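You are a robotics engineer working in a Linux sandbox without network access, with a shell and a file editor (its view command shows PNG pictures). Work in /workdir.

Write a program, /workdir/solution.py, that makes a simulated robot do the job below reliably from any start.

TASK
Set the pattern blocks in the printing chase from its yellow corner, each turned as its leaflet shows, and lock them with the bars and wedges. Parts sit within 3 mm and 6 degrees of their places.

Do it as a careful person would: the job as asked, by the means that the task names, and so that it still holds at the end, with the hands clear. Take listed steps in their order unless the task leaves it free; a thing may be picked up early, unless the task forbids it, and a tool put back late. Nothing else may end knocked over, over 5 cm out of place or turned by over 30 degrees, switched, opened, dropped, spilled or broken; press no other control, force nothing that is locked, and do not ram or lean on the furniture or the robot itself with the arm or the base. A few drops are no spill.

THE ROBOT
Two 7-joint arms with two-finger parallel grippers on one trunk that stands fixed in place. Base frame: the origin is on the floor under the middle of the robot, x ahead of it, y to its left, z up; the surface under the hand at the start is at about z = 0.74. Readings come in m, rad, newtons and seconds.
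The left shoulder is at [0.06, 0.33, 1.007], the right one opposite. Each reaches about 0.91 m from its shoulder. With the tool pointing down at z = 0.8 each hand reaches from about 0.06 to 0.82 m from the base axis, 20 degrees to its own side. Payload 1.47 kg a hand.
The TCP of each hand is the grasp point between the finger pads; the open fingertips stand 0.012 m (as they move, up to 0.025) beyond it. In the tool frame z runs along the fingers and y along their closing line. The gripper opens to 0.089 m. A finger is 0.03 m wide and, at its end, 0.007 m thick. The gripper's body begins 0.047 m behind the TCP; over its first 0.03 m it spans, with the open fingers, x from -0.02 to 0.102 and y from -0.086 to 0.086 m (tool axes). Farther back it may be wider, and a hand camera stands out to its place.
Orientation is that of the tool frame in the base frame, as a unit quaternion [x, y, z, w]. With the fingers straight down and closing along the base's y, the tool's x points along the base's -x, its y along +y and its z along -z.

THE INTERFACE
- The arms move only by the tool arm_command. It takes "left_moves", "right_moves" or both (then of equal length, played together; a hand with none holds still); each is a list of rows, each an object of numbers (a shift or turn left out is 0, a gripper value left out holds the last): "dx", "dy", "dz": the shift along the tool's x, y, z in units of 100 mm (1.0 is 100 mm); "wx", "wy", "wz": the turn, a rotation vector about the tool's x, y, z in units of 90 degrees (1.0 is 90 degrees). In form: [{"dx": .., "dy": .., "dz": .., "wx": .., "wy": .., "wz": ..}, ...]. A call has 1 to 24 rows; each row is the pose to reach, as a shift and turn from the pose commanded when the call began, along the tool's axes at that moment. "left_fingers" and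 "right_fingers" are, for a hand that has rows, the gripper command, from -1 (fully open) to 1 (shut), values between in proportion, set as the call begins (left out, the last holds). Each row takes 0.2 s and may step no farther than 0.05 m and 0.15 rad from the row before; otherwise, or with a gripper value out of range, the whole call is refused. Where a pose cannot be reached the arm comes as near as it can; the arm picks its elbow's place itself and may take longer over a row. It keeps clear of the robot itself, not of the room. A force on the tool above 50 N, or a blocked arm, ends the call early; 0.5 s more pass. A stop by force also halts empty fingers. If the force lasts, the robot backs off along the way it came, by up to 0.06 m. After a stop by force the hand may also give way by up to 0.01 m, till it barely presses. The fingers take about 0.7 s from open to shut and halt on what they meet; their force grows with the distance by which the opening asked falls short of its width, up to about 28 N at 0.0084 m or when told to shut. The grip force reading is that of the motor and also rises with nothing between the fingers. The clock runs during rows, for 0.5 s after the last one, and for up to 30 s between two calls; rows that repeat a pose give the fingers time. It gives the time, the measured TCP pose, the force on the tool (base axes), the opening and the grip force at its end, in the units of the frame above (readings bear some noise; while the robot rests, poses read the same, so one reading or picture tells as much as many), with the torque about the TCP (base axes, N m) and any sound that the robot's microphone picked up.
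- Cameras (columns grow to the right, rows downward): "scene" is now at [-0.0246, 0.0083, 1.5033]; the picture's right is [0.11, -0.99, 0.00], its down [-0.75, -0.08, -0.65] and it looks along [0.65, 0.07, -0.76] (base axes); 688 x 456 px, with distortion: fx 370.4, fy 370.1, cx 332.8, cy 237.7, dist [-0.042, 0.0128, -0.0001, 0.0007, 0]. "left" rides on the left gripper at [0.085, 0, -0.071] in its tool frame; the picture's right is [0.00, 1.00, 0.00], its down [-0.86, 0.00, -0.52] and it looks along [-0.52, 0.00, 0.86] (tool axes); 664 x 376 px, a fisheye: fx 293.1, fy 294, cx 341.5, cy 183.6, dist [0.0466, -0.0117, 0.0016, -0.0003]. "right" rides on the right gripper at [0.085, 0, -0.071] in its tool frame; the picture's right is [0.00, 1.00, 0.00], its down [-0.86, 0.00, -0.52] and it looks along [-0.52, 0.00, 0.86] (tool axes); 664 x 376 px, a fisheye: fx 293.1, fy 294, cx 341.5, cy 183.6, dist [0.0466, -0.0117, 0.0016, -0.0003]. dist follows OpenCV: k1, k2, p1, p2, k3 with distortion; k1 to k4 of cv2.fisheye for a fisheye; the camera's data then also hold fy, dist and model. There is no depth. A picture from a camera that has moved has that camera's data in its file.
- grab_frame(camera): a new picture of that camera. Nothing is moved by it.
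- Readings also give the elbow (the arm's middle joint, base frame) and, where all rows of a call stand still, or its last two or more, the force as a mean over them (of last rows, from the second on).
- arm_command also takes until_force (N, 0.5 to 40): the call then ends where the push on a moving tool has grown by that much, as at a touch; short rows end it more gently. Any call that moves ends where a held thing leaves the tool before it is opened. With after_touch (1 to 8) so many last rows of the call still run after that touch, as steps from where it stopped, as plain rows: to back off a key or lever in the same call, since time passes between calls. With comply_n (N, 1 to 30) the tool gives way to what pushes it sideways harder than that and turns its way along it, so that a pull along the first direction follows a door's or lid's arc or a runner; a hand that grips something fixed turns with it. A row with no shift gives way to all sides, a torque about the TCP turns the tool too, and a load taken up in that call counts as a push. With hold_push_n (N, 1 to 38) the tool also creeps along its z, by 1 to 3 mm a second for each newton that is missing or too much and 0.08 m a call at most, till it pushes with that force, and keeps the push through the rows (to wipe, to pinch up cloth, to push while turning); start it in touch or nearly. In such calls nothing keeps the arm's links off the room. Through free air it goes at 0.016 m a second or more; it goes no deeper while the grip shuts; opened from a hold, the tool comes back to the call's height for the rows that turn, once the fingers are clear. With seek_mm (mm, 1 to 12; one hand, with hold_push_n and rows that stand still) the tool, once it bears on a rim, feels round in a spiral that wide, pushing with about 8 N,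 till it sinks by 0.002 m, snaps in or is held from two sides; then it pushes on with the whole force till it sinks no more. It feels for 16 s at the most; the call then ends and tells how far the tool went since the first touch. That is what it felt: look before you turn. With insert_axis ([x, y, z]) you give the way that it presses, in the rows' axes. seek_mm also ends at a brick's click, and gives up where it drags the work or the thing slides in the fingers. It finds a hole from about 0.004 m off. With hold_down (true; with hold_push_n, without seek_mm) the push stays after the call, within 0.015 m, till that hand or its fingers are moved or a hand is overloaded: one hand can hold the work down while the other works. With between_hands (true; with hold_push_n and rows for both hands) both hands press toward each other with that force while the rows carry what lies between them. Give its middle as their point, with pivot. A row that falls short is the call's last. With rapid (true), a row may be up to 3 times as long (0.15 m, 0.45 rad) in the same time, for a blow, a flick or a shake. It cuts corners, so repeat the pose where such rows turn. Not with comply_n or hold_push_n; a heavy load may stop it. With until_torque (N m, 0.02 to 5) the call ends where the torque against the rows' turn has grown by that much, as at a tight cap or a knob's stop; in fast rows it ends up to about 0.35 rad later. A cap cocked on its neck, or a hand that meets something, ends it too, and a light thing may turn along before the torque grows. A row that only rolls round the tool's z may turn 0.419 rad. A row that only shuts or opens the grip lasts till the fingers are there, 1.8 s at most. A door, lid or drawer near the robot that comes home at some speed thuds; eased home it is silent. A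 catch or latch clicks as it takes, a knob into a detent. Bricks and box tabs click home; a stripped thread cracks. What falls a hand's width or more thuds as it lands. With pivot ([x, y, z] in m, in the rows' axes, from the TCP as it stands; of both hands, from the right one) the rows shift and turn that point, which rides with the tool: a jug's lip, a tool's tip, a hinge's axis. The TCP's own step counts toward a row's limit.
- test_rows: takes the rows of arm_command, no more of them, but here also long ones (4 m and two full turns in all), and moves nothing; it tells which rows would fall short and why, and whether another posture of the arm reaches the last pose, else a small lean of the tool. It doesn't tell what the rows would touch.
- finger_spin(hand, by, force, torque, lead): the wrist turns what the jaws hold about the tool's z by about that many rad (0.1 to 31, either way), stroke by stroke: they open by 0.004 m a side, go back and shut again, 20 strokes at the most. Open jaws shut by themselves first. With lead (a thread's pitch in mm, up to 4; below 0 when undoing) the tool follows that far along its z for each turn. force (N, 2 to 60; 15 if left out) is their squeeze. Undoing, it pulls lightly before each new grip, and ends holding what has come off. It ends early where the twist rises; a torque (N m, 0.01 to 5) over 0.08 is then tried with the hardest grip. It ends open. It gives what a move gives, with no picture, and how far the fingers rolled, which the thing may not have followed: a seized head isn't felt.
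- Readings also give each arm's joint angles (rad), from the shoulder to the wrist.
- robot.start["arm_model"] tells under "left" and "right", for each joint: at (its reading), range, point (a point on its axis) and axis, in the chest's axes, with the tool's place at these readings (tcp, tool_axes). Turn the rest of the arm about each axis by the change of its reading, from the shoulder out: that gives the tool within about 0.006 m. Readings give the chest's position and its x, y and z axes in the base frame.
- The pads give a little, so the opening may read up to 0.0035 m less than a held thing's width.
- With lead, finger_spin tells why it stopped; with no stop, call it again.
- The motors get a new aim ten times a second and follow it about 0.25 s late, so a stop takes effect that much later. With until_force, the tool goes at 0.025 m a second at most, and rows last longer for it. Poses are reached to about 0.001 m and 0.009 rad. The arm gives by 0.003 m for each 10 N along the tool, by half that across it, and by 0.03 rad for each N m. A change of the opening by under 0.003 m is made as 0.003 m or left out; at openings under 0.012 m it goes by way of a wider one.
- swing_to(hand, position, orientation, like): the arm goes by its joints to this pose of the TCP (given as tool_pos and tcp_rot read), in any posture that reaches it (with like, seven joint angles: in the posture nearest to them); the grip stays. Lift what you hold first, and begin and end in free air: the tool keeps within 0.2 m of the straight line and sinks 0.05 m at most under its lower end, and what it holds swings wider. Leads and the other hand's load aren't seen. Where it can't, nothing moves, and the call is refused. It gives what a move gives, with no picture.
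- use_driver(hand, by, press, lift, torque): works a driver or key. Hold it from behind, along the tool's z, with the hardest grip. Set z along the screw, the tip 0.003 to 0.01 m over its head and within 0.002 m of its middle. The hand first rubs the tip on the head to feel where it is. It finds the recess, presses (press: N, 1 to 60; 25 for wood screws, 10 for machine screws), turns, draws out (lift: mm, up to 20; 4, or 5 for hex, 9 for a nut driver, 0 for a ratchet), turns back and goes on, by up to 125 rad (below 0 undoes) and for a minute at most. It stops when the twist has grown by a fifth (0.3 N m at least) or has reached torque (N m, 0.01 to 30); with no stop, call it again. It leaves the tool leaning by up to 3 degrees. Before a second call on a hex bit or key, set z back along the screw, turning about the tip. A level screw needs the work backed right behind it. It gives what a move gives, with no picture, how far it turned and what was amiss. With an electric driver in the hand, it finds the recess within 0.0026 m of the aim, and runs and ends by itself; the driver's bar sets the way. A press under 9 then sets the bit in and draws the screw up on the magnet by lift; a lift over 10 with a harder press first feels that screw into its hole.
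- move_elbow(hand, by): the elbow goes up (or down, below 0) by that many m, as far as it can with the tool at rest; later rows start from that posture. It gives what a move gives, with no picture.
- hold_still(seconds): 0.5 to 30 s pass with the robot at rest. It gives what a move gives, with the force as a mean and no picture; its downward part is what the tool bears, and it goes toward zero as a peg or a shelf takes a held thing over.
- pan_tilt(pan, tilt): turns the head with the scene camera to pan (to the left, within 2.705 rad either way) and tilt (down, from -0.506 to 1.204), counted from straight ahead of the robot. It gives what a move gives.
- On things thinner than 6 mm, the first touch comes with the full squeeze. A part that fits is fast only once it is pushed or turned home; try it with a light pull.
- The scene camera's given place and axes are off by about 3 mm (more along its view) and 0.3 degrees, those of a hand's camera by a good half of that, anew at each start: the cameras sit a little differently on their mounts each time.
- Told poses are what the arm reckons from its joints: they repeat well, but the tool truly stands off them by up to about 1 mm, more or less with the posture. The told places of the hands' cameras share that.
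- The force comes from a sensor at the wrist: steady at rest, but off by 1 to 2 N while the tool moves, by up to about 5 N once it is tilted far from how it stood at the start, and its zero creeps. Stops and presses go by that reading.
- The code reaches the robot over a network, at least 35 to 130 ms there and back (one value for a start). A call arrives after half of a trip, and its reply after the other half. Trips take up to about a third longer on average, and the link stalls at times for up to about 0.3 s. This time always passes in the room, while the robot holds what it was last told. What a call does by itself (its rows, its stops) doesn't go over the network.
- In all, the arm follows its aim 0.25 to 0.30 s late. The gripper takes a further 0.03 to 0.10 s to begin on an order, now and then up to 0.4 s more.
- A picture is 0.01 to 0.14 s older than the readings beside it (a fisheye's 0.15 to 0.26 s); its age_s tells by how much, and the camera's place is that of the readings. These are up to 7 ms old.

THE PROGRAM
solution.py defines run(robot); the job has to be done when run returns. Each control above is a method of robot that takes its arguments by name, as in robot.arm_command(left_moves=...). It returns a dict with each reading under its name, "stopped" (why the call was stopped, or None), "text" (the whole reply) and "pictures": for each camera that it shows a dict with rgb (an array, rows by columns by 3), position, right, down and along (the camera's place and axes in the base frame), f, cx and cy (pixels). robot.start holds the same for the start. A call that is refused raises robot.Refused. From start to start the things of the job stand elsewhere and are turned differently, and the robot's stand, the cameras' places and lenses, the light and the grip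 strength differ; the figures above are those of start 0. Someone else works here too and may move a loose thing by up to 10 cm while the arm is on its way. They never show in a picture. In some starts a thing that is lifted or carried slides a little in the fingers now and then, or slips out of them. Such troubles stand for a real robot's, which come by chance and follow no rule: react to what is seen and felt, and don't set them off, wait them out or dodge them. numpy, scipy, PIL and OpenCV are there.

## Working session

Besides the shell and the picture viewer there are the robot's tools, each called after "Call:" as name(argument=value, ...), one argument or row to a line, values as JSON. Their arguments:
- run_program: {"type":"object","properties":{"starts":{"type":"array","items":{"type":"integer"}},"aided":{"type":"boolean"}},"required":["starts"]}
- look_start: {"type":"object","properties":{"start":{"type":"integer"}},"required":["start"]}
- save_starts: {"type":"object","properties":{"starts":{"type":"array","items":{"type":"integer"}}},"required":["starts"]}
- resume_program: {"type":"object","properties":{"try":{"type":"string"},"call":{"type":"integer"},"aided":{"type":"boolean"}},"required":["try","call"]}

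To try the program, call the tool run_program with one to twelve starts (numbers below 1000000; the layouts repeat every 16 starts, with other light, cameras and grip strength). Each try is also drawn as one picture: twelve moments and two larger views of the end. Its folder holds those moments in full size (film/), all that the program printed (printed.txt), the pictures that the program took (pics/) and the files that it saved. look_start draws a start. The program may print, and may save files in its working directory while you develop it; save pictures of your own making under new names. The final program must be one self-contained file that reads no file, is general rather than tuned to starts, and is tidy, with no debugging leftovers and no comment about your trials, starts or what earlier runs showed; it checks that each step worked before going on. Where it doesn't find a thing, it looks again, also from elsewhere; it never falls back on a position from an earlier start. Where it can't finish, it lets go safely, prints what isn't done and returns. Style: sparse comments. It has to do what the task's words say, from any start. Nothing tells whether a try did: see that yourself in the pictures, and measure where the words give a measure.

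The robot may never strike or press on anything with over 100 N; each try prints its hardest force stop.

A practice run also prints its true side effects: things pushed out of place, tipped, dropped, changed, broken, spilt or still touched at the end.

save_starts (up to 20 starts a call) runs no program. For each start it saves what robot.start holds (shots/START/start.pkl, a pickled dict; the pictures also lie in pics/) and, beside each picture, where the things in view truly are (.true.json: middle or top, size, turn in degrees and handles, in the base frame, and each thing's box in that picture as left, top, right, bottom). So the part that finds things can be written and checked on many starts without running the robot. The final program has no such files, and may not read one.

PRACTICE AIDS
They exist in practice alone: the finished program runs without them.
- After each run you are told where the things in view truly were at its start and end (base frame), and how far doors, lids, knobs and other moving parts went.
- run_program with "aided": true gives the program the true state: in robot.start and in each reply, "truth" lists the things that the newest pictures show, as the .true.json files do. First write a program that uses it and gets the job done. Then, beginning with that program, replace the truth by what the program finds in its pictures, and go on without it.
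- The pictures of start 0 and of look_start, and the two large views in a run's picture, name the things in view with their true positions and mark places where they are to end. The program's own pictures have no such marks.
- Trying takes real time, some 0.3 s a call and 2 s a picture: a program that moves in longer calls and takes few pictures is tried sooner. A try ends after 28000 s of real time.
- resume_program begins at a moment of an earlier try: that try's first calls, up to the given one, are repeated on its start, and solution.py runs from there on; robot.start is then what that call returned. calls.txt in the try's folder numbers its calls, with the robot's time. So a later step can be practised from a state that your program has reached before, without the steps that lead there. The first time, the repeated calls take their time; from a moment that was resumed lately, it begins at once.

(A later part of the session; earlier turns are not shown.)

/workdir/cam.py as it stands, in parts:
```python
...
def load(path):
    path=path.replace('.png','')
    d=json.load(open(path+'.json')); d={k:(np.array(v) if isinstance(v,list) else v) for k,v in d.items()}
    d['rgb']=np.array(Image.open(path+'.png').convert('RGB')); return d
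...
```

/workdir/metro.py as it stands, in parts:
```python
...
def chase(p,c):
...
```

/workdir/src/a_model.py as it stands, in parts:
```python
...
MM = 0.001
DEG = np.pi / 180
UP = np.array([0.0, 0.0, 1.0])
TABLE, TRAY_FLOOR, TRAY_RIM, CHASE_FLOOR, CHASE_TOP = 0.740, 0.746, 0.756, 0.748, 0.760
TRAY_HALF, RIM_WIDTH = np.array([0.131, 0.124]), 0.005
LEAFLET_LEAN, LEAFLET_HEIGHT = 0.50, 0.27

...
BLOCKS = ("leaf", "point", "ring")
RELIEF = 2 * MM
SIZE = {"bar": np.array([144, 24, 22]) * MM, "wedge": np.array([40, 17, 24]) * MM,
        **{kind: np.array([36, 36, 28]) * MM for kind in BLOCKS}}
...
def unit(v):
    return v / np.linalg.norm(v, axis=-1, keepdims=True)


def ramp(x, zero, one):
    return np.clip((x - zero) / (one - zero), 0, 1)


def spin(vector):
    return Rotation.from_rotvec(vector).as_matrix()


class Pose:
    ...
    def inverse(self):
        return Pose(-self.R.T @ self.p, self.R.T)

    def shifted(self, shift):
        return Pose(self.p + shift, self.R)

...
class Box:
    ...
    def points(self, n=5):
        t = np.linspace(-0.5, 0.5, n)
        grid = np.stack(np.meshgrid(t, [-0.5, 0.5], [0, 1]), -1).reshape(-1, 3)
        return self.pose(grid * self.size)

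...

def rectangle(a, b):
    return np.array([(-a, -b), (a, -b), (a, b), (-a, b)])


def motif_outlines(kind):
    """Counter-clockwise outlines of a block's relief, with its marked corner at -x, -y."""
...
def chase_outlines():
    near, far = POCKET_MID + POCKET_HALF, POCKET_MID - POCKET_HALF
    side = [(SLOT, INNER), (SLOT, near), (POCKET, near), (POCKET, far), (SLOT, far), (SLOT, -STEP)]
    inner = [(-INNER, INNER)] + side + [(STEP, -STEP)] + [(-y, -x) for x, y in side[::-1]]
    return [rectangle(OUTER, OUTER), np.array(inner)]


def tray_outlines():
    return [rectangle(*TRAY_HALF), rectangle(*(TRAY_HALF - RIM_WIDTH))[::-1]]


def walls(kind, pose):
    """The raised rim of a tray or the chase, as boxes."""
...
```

View /workdir/v/m.png

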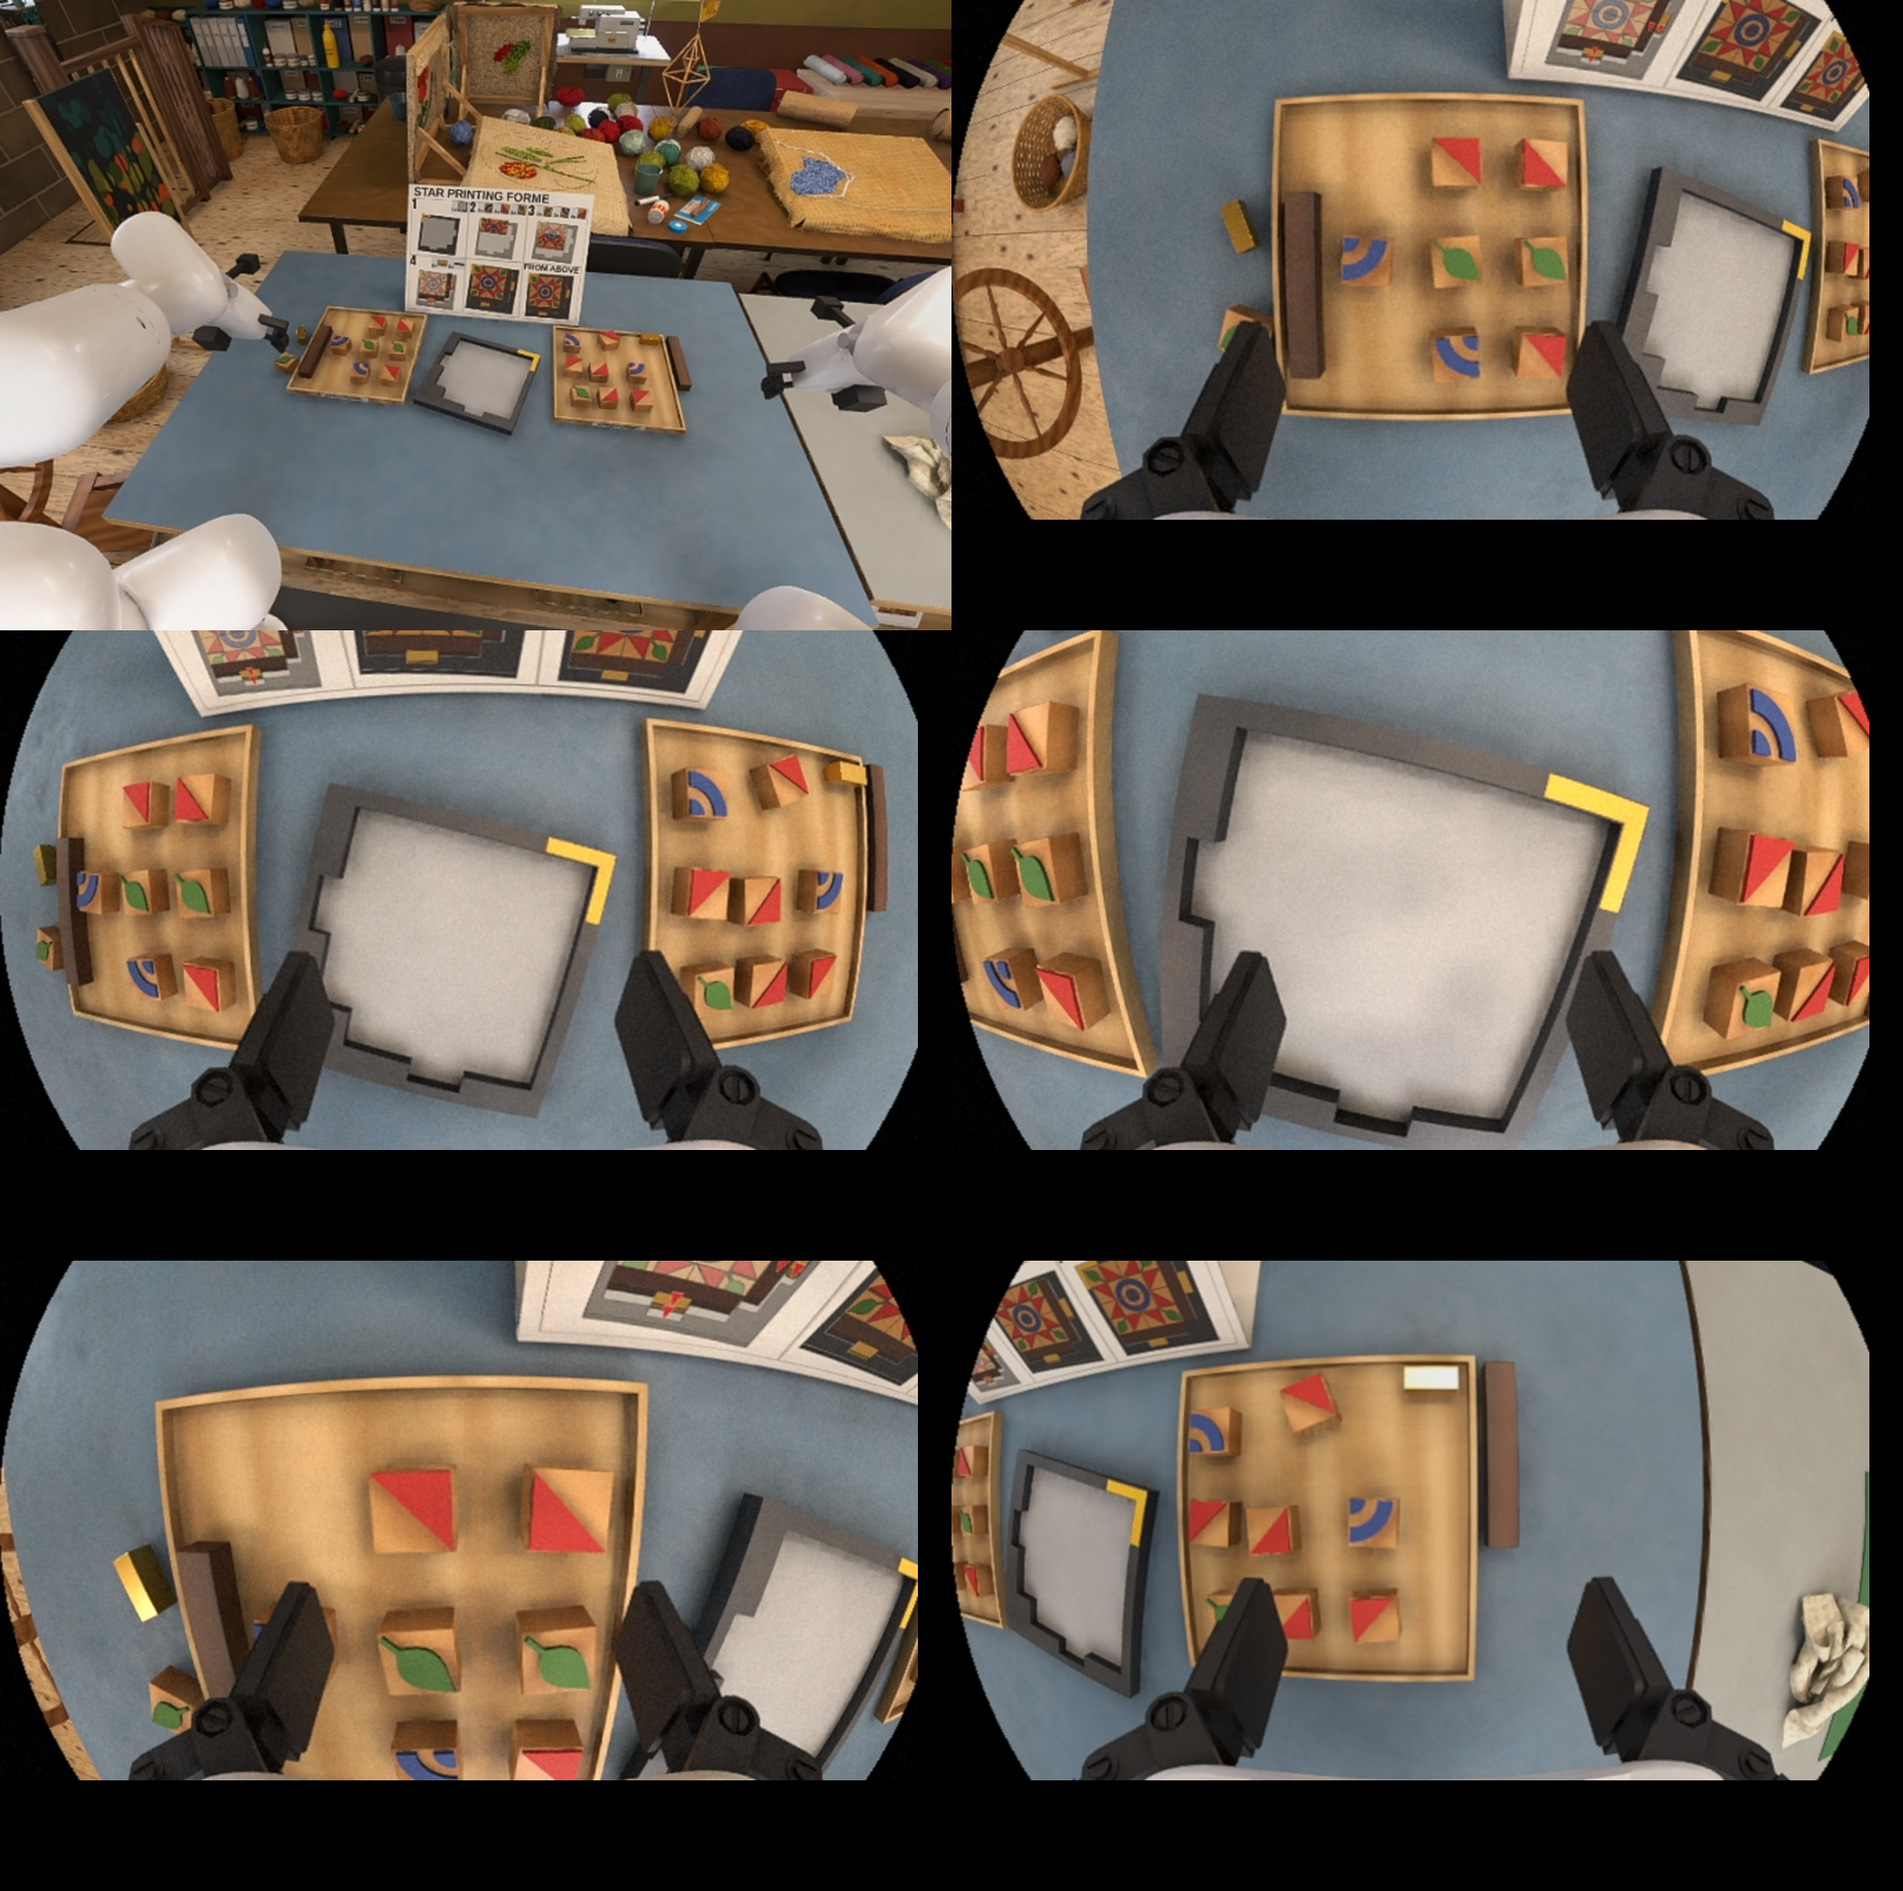

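```bash
cd /workdir && cat > src/b_view.py <<'EOF'


TABLE_CHROMA = np.array([-0.16, 0.13])


class View:
    """One picture with its camera. `cast` is the camera's colour cast, `mount` the error of its mounting."""

    def __init__(self, picture, cast=(0, 0), mount=Pose()):
        self.picture = picture
        axes = np.stack([picture["right"], picture["down"], picture["along"]], 1)
        self.pose = Pose(picture["position"], axes) * mount
        self.raw = np.asarray(picture["rgb"], np.float32)
        self.rgb = self.raw * np.exp([-cast[0], 0, -cast[1]]).astype(np.float32)
        r, g, b = np.log(cv2.GaussianBlur(self.rgb, (0, 0), 0.7) + 3).transpose(2, 0, 1)
        self.red, self.blue, self.light = r - g, b - g, g
        self.seen = np.zeros(g.shape, np.float32)
        self.seen[3:-3, 3:-3] = 1
        if picture["model"] == "fisheye":
            rows, columns = np.indices(g.shape)
            self.seen[(np.hypot(columns - picture["cx"], rows - picture["cy"]) > 305) | (rows > 354)] = 0

    def project(self, points):
        p, k = self.picture, self.picture["dist"]
        x, y, z = np.moveaxis((np.asarray(points) - self.pose.p) @ self.pose.R, -1, 0)
        if p["model"] == "fisheye":
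            radius = np.maximum(np.hypot(x, y), 1e-9)
            angle = np.minimum(np.arctan2(radius, z), 1.5)
            scale = angle * np.polyval([k[3], k[2], k[1], k[0], 1], angle ** 2) / radius
            u, v = x * scale, y * scale
        else:
            x, y = x / np.maximum(z, 1e-3), y / np.maximum(z, 1e-3)
            r2 = np.minimum(x * x + y * y, 2)
            scale = np.polyval([k[4], k[1], k[0], 1], r2)
            u = x * scale + 2 * k[2] * x * y + k[3] * (r2 + 2 * x * x)
            v = y * scale + 2 * k[3] * x * y + k[2] * (r2 + 2 * y * y)
        return np.stack([p["cx"] + p["f"] * u, p["cy"] + p.get("fy", p["f"]) * v], -1)

    def at(self, image, pixels):
        pixels = np.asarray(pixels, np.float32)
        flat = pixels.reshape(-1, 1, 2) if pixels.ndim != 3 else pixels
        values = cv2.remap(image, flat, None, cv2.INTER_LINEAR)
        return values.reshape(pixels.shape[:-1] + image.shape[2:])

    def read(self, image, points):
        return self.at(image, self.project(points))

    def outline(self, points, grow=0):
        """Mask of the convex body that the points span."""
        a, b = np.triu_indices(len(points), 1)
        t = np.linspace(0, 1, 7)[:, None, None]
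        pixels = self.project(points[a] * t + points[b] * (1 - t)).reshape(-1, 2)
        hull = cv2.convexHull(np.round(np.clip(pixels, -2000, 2000)).astype(np.int32))
        mask = cv2.fillConvexPoly(np.zeros(self.seen.shape, np.uint8), hull, 1)
        return cv2.dilate(mask, np.ones((2 * grow + 1,) * 2, np.uint8)) > 0

    def colour(self, kind):
        """How well each pixel's colour suits a kind of thing, from 0 to 1."""
        a, b = self.red, self.blue
        if kind == "leaf":
            return ramp(a, 0.0, -0.15) * ramp(b, -0.1, -0.25)
        if kind == "ring":
            return ramp(b, 0.2, 0.33) * ramp(b + a, 0.03, 0.15)
        if kind == "point":
            return ramp(a + 0.8 * b, 0.3, 0.55) * ramp(a, 0.45, 0.65)
        if kind == "bar":
            return ramp(a, 0.02, 0.1) * ramp(a, 0.8, 0.6) * ramp(b + 0.9 * a, -0.06, 0.04)
        if kind == "wedge":
            return np.maximum(ramp(-b - 1.5 * a, 0.28, 0.45) * ramp(a, -0.15, -0.05), ramp(self.raw[..., 1], 240, 250))
        if kind == "wood":
            return ramp(a - b, 0.1, 0.4)
        if kind == "yellow":
            return ramp(-b - 1.5 * a, 0.3, 0.55) * ramp(a, -0.15, -0.05)
        return ramp(b - a, 0.1, 0.2) * ramp(b - a, 0.55, 0.42)
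EOF
sed -i 's/TRAY_HALF, RIM_WIDTH = np.array(\[0.131, 0.124\])/TRAY_HALF, RIM_WIDTH = np.array([0.130, 0.125])/' src/a_model.py
cat > dev.py <<'EOF'
import glob, json, sys, time
import numpy as np
from PIL import Image
np.set_printoptions(precision=2,suppress=True,linewidth=200)
_src=''.join(open(f).read() for f in sorted(glob.glob('/workdir/src/[a-z]_*.py')))
open('/workdir/built.py','w').write(_src)
sys.path.insert(0,'/workdir')
from built import *
from cam import load
def truth(i):
    seen={}
    for c in ['scene','left','right']:
        for t in json.load(open(f'/workdir/shots/{i%16}/pics/000_{c}.true.json'))['things']:
            seen[(t['name'],tuple(t['centre']))]=t
    return list(seen.values())
def tile(ims,path='/workdir/v/a.png',nc=4):
    ims=[np.dstack([i]*3) if i.ndim==2 else i for i in ims]
    h=max(i.shape[0] for i in ims)+2; w=max(i.shape[1] for i in ims)+2
    W=np.zeros((h*((len(ims)+nc-1)//nc),w*nc,3),np.uint8)
    for k,i in enumerate(ims): W[(k//nc)*h:(k//nc)*h+i.shape[0],(k%nc)*w:(k%nc)*w+i.shape[1]]=np.clip(i,0,255)
    Image.fromarray(W).save(path)
def ortho(v,img,z,xr,yr,res):
    X,Y=np.meshgrid(np.arange(xr[1],xr[0],-res),np.arange(yr[1],yr[0],-res),indexing='ij')
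    return v.read(img,np.stack([X,Y,X*0+z],-1))
EOF
cat > t1.py <<'EOF'
from dev import *
ims=[]
for i in range(1,9):
    v=View(load(f'runs/006_start{i}/pics/004_scene'))
    ims.append(ortho(v,v.rgb,0.74,(0.45,1.35),(-0.65,0.65),0.003))
tile(ims,nc=4)
EOF
python3 t1.py
```

```text
(no output)
```

View /workdir/v/a.png

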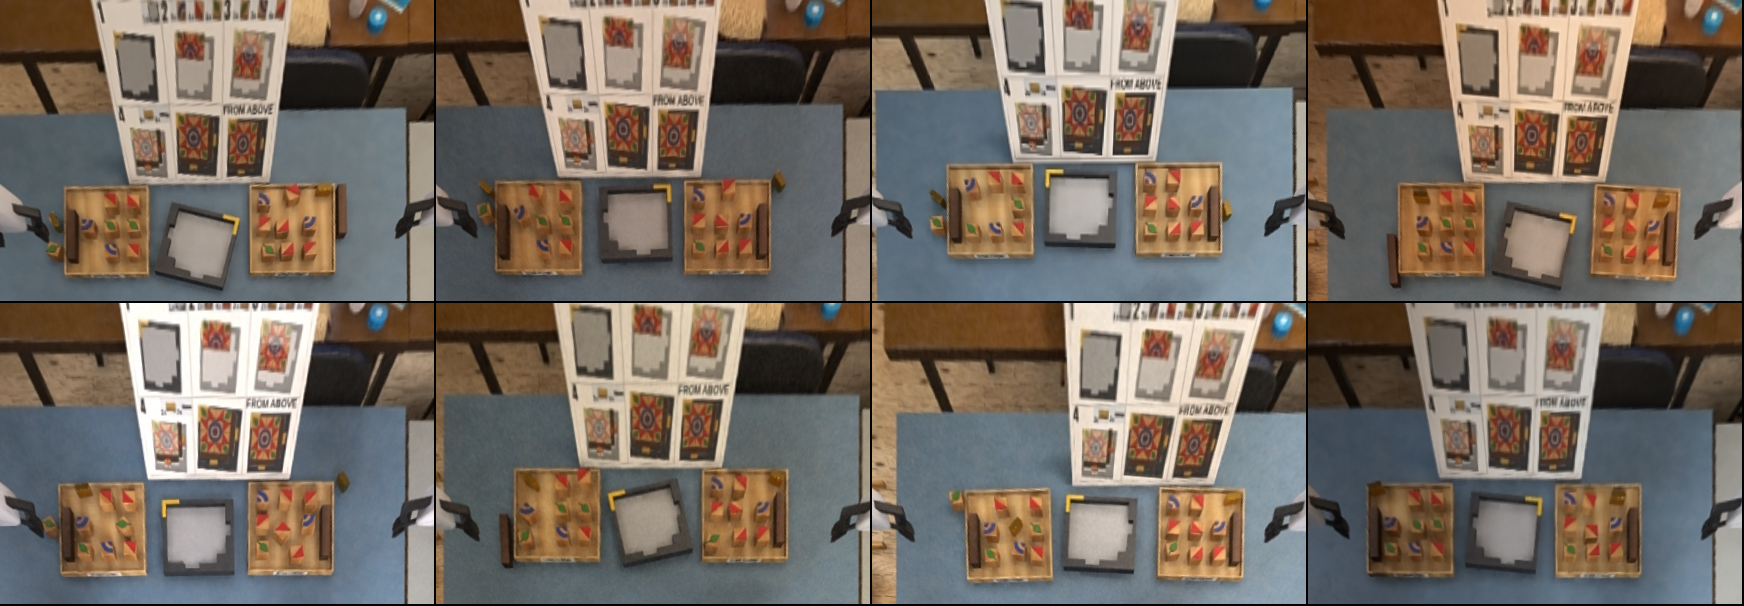

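```bash
cd /workdir && cat > src/c_fit.py <<'EOF'


# Mixes of red, green and blue in which a thing stands out from what lies round it.
CONTRAST = {"leaf": (-1, 1, 0), "ring": (-0.7, 0, 0.7), "point": (0.6, -1, 0), "wood": (0.8, 0, -0.8),
            "dark": (-0.5, -0.5, -0.5), "light": (0.5, 0.5, 0.5), "any": (0, 0, 0)}
FLAT = (4 * MM, 4 * MM, 0, 0, 0, 6 * DEG)


def shape_of(kind):
    """A thing as prisms: outline, bottom, top and the contrast of its edges."""
    if kind == "chase":
        outer, inner = chase_outlines()
        return [(outer, 0, CHASE_TOP - TABLE, "dark"), (inner, CHASE_FLOOR - TABLE, CHASE_TOP - TABLE, "dark")]
    if kind == "tray":
        return [(rectangle(*TRAY_HALF), 0, TRAY_RIM - TABLE, "wood")]
    length, width, height = SIZE[kind]
    if kind in BLOCKS:
        return [(outline, height - 0.75 * RELIEF, height, kind) for outline in motif_outlines(kind)]
    top = rectangle(length / 2, width / 2)
    return [(top, height, height, "any"), (top, WEDGE_TAPER if kind == "wedge" else 0, height, "any")]


def silhouette(shape, eye, spacing):
    """Points on the edges that bound the prisms as seen from `eye`, with outward directions and contrasts."""
    points, outward, mixes = [], [], []
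    for outline, bottom, top, contrast in shape:
        for a, b in zip(outline, np.roll(outline, -1, 0)):
            length = np.linalg.norm(b - a)
            normal = np.array([b[1] - a[1], a[0] - b[0], 0]) / length
            z = bottom if normal[:2] @ (eye[:2] - a) > 0 else top
            n = int(length / spacing + 0.6)
            for t in 0.05 + 0.9 * (np.arange(n) + 0.5) / max(n, 1):
                points.append([*(a + t * (b - a)), z])
                outward.append(normal)
                mixes.append(CONTRAST[contrast])
    return np.array(points), np.array(outward), np.array(mixes, float)


def hidden(eye, points, boxes):
    """Which points lie behind one of the boxes."""
    behind = np.zeros(len(points), bool)
    for box in boxes:
        back = box.pose.inverse()
        start, half = back(eye) - [0, 0, box.size[2] / 2], box.size / 2 + MM
        way = back(points) - back(eye) + 1e-12
        a, b = (-half - start) / way, (half - start) / way
        enter, leave = np.minimum(a, b).max(1), np.maximum(a, b).min(1)
        behind |= (enter < leave) & (enter < 1) & (leave > 0)
    return behind


def nearest_edges(view, pixels, normals, mixes, reach):
    """Offset along each normal to the clearest edge within reach (pixels), and its steepness."""
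    steps = np.arange(-reach - 1, reach + 1.01, 0.5)
    line = pixels[:, None] + steps[:, None] * normals[:, None]
    along = (normals[:, ::-1] * [1, -1])[:, None]
    profile = sum(view.at(view.rgb, line + k * along) for k in (-1.5, -0.5, 0.5, 1.5)) / 4
    slope = (profile[:, :-2] - profile[:, 2:]) / (profile.mean((1, 2))[:, None, None] + 15)
    signed = np.einsum("nsc,nc->ns", slope, mixes)
    slope = np.where(mixes.any(1)[:, None], signed, np.linalg.norm(slope, axis=2))
    steps, rows = steps[1:-1], np.arange(len(pixels))
    k = (slope * (1 - 0.3 * (steps / reach) ** 2))[:, 1:-1].argmax(1) + 1
    before, peak, after = slope[rows, k - 1], slope[rows, k], slope[rows, k + 1]
    between = np.clip(0.5 * (after - before) / np.maximum(2 * peak - before - after, 1e-6), -1, 1)
    return steps[k] + 0.5 * between, peak


def fit_edges(view, shape, guess, doubt, reaches=(4, 3, 2, 2), boxes=(), axes=np.eye(3), spacing=2.5 * MM):
    """Move a shape till its edges lie on those of the picture.

    `doubt` tells how far it may shift along and turn about `axes`. Gives the pose, the share of
    the visible edge that the picture bears out, and the share of the edge that is visible."""
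    basis = np.diag(doubt)[np.array(doubt) > 0]
    change = np.zeros(len(basis))

    def moved(amounts):
        step = amounts @ basis
        return guess.turned(axes @ step[3:]).shifted(axes @ step[:3])

    for reach in reaches:
        pose = moved(change)
        points, outward, mixes = silhouette(shape, pose.inverse()(view.pose.p), spacing)
        visible = (view.read(view.seen, pose(points)) > 0.99) & ~hidden(view.pose.p, pose(points), boxes)
        if visible.sum() < 8:
            return guess, 0.0, 0.0
        points, outward, mixes = points[visible], outward[visible], mixes[visible]
        pixels = view.project(pose(points))
        tangents = unit(view.project(pose(points + 1e-4 * np.cross(UP, outward))) - pixels)
        normals = tangents[:, ::-1] * [1, -1]
        normals *= np.sign((normals * (view.project(pose(points + 1e-4 * outward)) - pixels)).sum(1))[:, None]
        offsets, steepness = nearest_edges(view, pixels, normals, mixes, reach)
        slopes = np.stack([((view.project(moved(change + 1e-3 * e)(points)) - pixels) * normals).sum(1) / 1e-3
                           for e in np.eye(len(change))], 1)
        step = np.zeros(len(change))
        for scale in np.geomspace(reach, 0.4, 6):
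            weights = ramp(steepness, 0.02, 0.12) / (1 + ((offsets - slopes @ step) / scale) ** 2) ** 2
            weighted = slopes.T * weights
            step = np.linalg.solve(weighted @ slopes + np.eye(len(step)), weighted @ offsets - change)
        change += step
    agree = (np.abs(offsets - slopes @ step) < 1) & (steepness > 0.04)
    return moved(change), agree.mean(), visible.mean()


class Sheet:
    """A map of a patch of the table, seen from straight above."""

    def __init__(self, low, high, step):
        self.step = step
        self.xy = np.stack(np.meshgrid(np.arange(low[0], high[0], step), np.arange(low[1], high[1], step)), -1)

    def read(self, view, image, z):
        return view.read(image * view.seen, np.dstack([self.xy, np.full(self.xy.shape[:2], z)]))

    def stamp(self, outlines, yaw, radius):
        image = np.zeros(((2 * radius + 1) * 4,) * 2, np.uint8)
        turned = [(o @ spin(yaw * UP)[:2, :2].T / self.step + radius + 0.5) * 4 - 0.5 for o in outlines]
        cv2.fillPoly(image, [np.round(o * 16).astype(np.int32) for o in turned], 1, shift=4)
        image = cv2.resize(image.astype(np.float32), (2 * radius + 1,) * 2, interpolation=cv2.INTER_AREA)
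        return image / image.sum()

    def search(self, terms, yaws, least, apart, most):
        """Best places for a pattern, as (score, x, y, yaw). A term is a map, the outlines it is averaged in and a weight."""
        radius = int(max(np.linalg.norm(o, axis=1).max() for _, outlines, _ in terms for o in outlines) / self.step) + 2
        scores = np.array([sum(cv2.filter2D(layer, -1, weight * self.stamp(outlines, yaw, radius), borderType=cv2.BORDER_CONSTANT)
                               for layer, outlines, weight in terms) for yaw in yaws])
        best, found = scores.max(0), []
        while len(found) < most and best.max() > least:
            at = np.unravel_index(best.argmax(), best.shape)
            found.append((best[at], *self.xy[at], yaws[scores[:, at[0], at[1]].argmax()]))
            best[np.linalg.norm(self.xy - self.xy[at], axis=2) < apart] = -1
        return found
EOF
python3 - <<'EOF'
import re
s=open('/workdir/src/a_model.py').read()
s=s.replace('RELIEF = 2 * MM','RELIEF, WEDGE_TAPER = 2 * MM, 9 * MM')
s=s.replace('''def tray_outlines():
    return [rectangle(*TRAY_HALF), rectangle(*(TRAY_HALF - RIM_WIDTH))[::-1]]


''','')
open('/workdir/src/a_model.py','w').write(s)
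EOF
cat > t2.py <<'EOF'
from dev import *
from scipy.optimize import least_squares
def cast_of(v):
    X,Y=np.meshgrid(np.arange(0.36,0.5,0.01),np.arange(-0.2,0.2,0.01)); P=np.stack([X,Y,X*0+TABLE],-1).reshape(-1,3)
    P=P[v.read(v.seen,P)>0.99]
    return np.array([np.median(v.read(v.red,P)),np.median(v.read(v.blue,P))])-TABLE_CHROMA
def draw(v,shape,pose,sc=3,im=None):
    im=cv2.resize(v.raw,None,fx=sc,fy=sc,interpolation=cv2.INTER_CUBIC).clip(0,255).astype(np.uint8) if im is None else im
    P,_,_=silhouette(shape,pose.inverse()(v.pose.p),0.004)
    for q in (v.project(pose(P))+.5)*sc-.5: cv2.circle(im,(int(round(q[0])),int(round(q[1]))),1,(255,0,255),-1)
    return im
if __name__=='__main__':
  ims=[]
  for i in range(1,9):
    p=load(f'runs/006_start{i}/pics/004_scene'); c=cast_of(View(p)); v=View(p,c)
    sh=Sheet((0.45,-0.55),(1.1,0.55),0.004)
    table=v.colour('table'); X=sh.read(v,v.light,TABLE); ref=np.median(X[sh.read(v,table,TABLE)>0.5])
    white=ramp(v.light-ref,0.1,0.35)*ramp(np.abs(v.red-v.blue),0.25,0.15)
    T=sh.read(v,table,TABLE); W=sh.read(v,white,TABLE)
    w=0.215
    box=lambda x0,x1,y0,y1:np.array([(x0,y0),(x1,y0),(x1,y1),(x0,y1)])
    t0=time.time()
    f=sh.search([(W,[box(0,0.016,-w,w)],1),(W,[box(-0.016,0,-w,w)],-1),(T,[box(0,0.1,-w,w)],-1),(T,[box(0,.04,w+.01,w+.04),box(0,.04,-w-.04,-w-.01)],0.3)],np.radians(np.arange(-20,21,2)),0.2,0.2,2)
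    print(i,c,np.array(f),time.time()-t0)
    _,x,y,yaw=f[0]
    best=[]
    for H in np.arange(0.26,0.38,0.01):
      for lean in np.arange(0.1,0.7,0.1):
        g=Pose.flat(x,y,TABLE,yaw)*Pose(R=spin([0,lean-np.pi/2,0]))
        shape=[(box(0,H,-w,w),0,0,'light')]
        pose,sup,vis=fit_edges(v,shape,g,(.01,.01,0,0,0.1,0.05),(5,3,2,2),spacing=0.01)
        best.append((sup,H,pose))
    best.sort(key=lambda t:-t[0])
    for sup,H,pose in best[:1]: print('   ',sup,H,pose.p,np.degrees(pose.yaw),np.pi/2-pose.lean)
    sup,H,pose=best[0]
    ims.append(draw(v,[(box(0,H,-w,w),0,0,'light')],pose,2)[200:560,500:1000]); 
  tile(ims,nc=4)
EOF
python3 t2.py
```

```text
1 [ 0.06 -0.06] [[ 1.03  0.8   0.05  0.  ]
 [ 0.67  1.01  0.03 -0.1 ]] 0.2609710693359375
    0.8835616438356164 0.30000000000000004 [0.8  0.06 0.74] 0.43193080957981833 0.5950060625483032
2 [ 0.09 -0.07] [[ 1.08  0.82  0.07  0.  ]
 [ 0.66  1.03  0.05 -0.1 ]] 0.26734399795532227
    1.0 0.31000000000000005 [0.82 0.07 0.74] 0.16884215583727138 0.5648341190406276
3 [-0.   -0.02] [[ 0.93  0.87  0.01  0.  ]
 [ 0.42  1.08 -0.09 -0.07]] 0.26604604721069336
    1.0 0.31000000000000005 [0.86 0.01 0.74] 0.368848862743503 0.5955916883282079
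4 [ 0.12 -0.12] [[ 1.03  0.8  -0.03  0.  ]
 [ 0.67  1.01 -0.07 -0.1 ]] 0.27945995330810547
    0.9527027027027027 0.31000000000000005 [ 0.8  -0.03  0.74] -0.016358809215021343 0.6608718185594152
5 [-0.    0.02] [[ 1.1   0.82 -0.01  0.  ]
 [ 0.65  1.03 -0.04 -0.1 ]] 0.28733277320861816
    0.9225352112676056 0.28 [ 0.82 -0.    0.74] -0.07812956974202367 0.5691491203253207
6 [ 0.04 -0.09] [[ 1.04  0.86  0.01  0.  ]
 [ 0.58  1.07 -0.06 -0.1 ]] 0.2616136074066162
    0.9662162162162162 0.31000000000000005 [0.86 0.01 0.74] -0.27653559862259175 0.6260878572761368
7 [ 0.03 -0.04] [[ 1.06  0.81 -0.17  0.  ]
 [ 0.67  1.01 -0.22 -0.1 ]] 0.26367926597595215
    0.8873239436619719 0.28 [ 0.81 -0.17  0.74] 0.6626211172130898 0.5883623086922696
8 [-0.01  0.  ] [[ 1.08  0.82  0.04  0.  ]
 [ 0.62  1.04  0.01 -0.14]] 0.25293993949890137
    0.9932432432432432 0.31000000000000005 [0.82 0.04 0.74] -0.5122916794802429 0.6124591971774912
```

View /workdir/v/a.png

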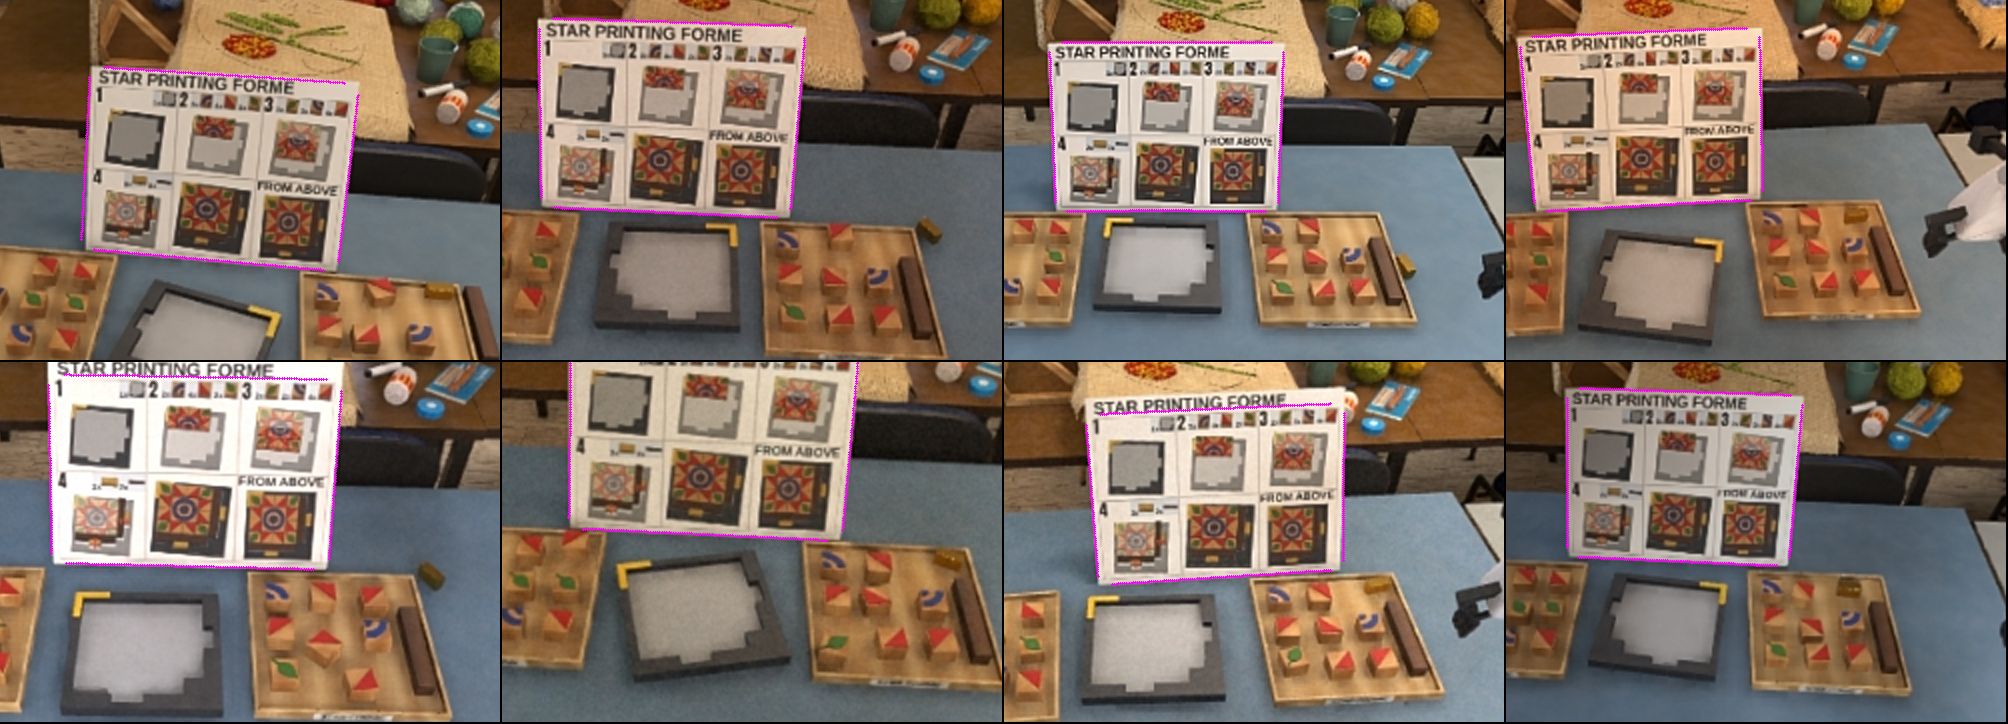

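```bash
cd /workdir && python3 - <<'EOF'
s=open('/workdir/src/a_model.py').read()
s=s.replace('LEAFLET_LEAN, LEAFLET_HEIGHT = 0.50, 0.27','LEAFLET_WIDTH, LEAFLET_HEIGHT, LEAFLET_LEAN = 0.43, 0.31, 0.58')
s=s.replace('''def rectangle(a, b):
    return np.array([(-a, -b), (a, -b), (a, b), (-a, b)])
''','''def patch(x0, x1, y0, y1):
    return np.array([(x0, y0), (x1, y0), (x1, y1), (x0, y1)])


def rectangle(a, b):
    return patch(-a, a, -b, b)
''')
open('/workdir/src/a_model.py','w').write(s)
EOF
cat > t3.py <<'EOF'
from dev import *
import pickle
_,m=pickle.load(open('v/chase.pkl','rb'))
M=Pose(m[:3],spin(m[3:]))
CAM=Pose((0.085,0,-0.071),np.array([[0,1,0],[-0.857,0,-0.515],[-0.515,0,0.857]]).T)
print(open('runs/004_start0/calls.txt').read()[:600])
import os
print(os.listdir('runs/005_start0/pics'))
p=load('runs/006_start1/pics/011_left'); print({k:v for k,v in p.items() if k!='rgb'})
d=pickle.load(open('shots/0/start.pkl','rb'))
for s in ('left','right'):
    T=Pose(d[s+'_tool_pos'],Rotation.from_quat(d[s+'_tcp_rot']).as_matrix()); v=View(d['pictures'][s]); c=T.inverse()*v.pose
    print(c.p*1000,c.R.round(4).tolist())
ims=[]
for f in ['runs/006_start1/pics/011_left','runs/006_start2/pics/024_right']:
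    p=load(f); ims.append(cv2.resize((255*(p['rgb'][200:376,130:560]/255.)**0.5).astype(np.uint8),None,fx=4,fy=4,interpolation=cv2.INTER_CUBIC))
tile(ims,nc=1)
EOF
python3 t3.py
```

```text
1 3.4 s swing_to
2 6.9 s swing_to
3 9.6 s arm_command
4 9.7 s grab_frame
5 10.8 s arm_command
6 10.9 s grab_frame
7 12.3 s arm_command
8 12.3 s grab_frame
9 15.3 s arm_command
10 15.4 s grab_frame
11 18.4 s arm_command
12 18.4 s grab_frame
13 21.4 s arm_command
14 21.4 s grab_frame
15 24.4 s arm_command
16 24.5 s grab_frame
17 25.9 s arm_command
18 25.9 s grab_frame
19 27.5 s arm_command
20 27.5 s grab_frame
21 28.9 s arm_command
22 29.0 s grab_frame
23 30.6 s arm_command
24 30.6 s grab_frame
25 33.3 s arm_command
26 33.4 s grab_frame
27 35.1 s arm_command
28 35.2 s grab_frame
29 36.6 s arm_co
['060_left.json', '091_left.json', '043_left.json', '000_scene.png', '000_left.json', '000_left.png', '068_right.json', '000_scene.json', '043_left.png', '050_left.png', '071_right.png', '081_left.json', '000_right.png', '068_right.png', '065_right.png', '052_left.png', '052_left.json', '065_right.json', '091_left.png', '071_right.json', '081_left.png', '050_left.json', '060_left.png', '000_right.json']
{'position': array([0.68, 0.04, 0.93]), 'right': array([-0.  , -1.  ,  0.01]), 'down': array([-0.98,  0.  ,  0.19]), 'along': array([-0.19, -0.01, -0.98]), 'f': 293.1, 'cx': 341.5, 'cy': 183.6, 'fy': 294.0, 'dist': array([ 0.05, -0.01,  0.  , -0.  ]), 'model': 'fisheye', 'age_s': 0.224}
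[ 85.34   0.27 -70.43] [[-0.0018, -0.8557, -0.5176], [1.0, -0.0011, -0.0016], [0.0008, -0.5175, 0.8557]]
[ 84.9   0.  -71.6] [[-0.0015, -0.8556, -0.5176], [1.0, -0.0007, -0.0017], [0.001, -0.5176, 0.8556]]
```

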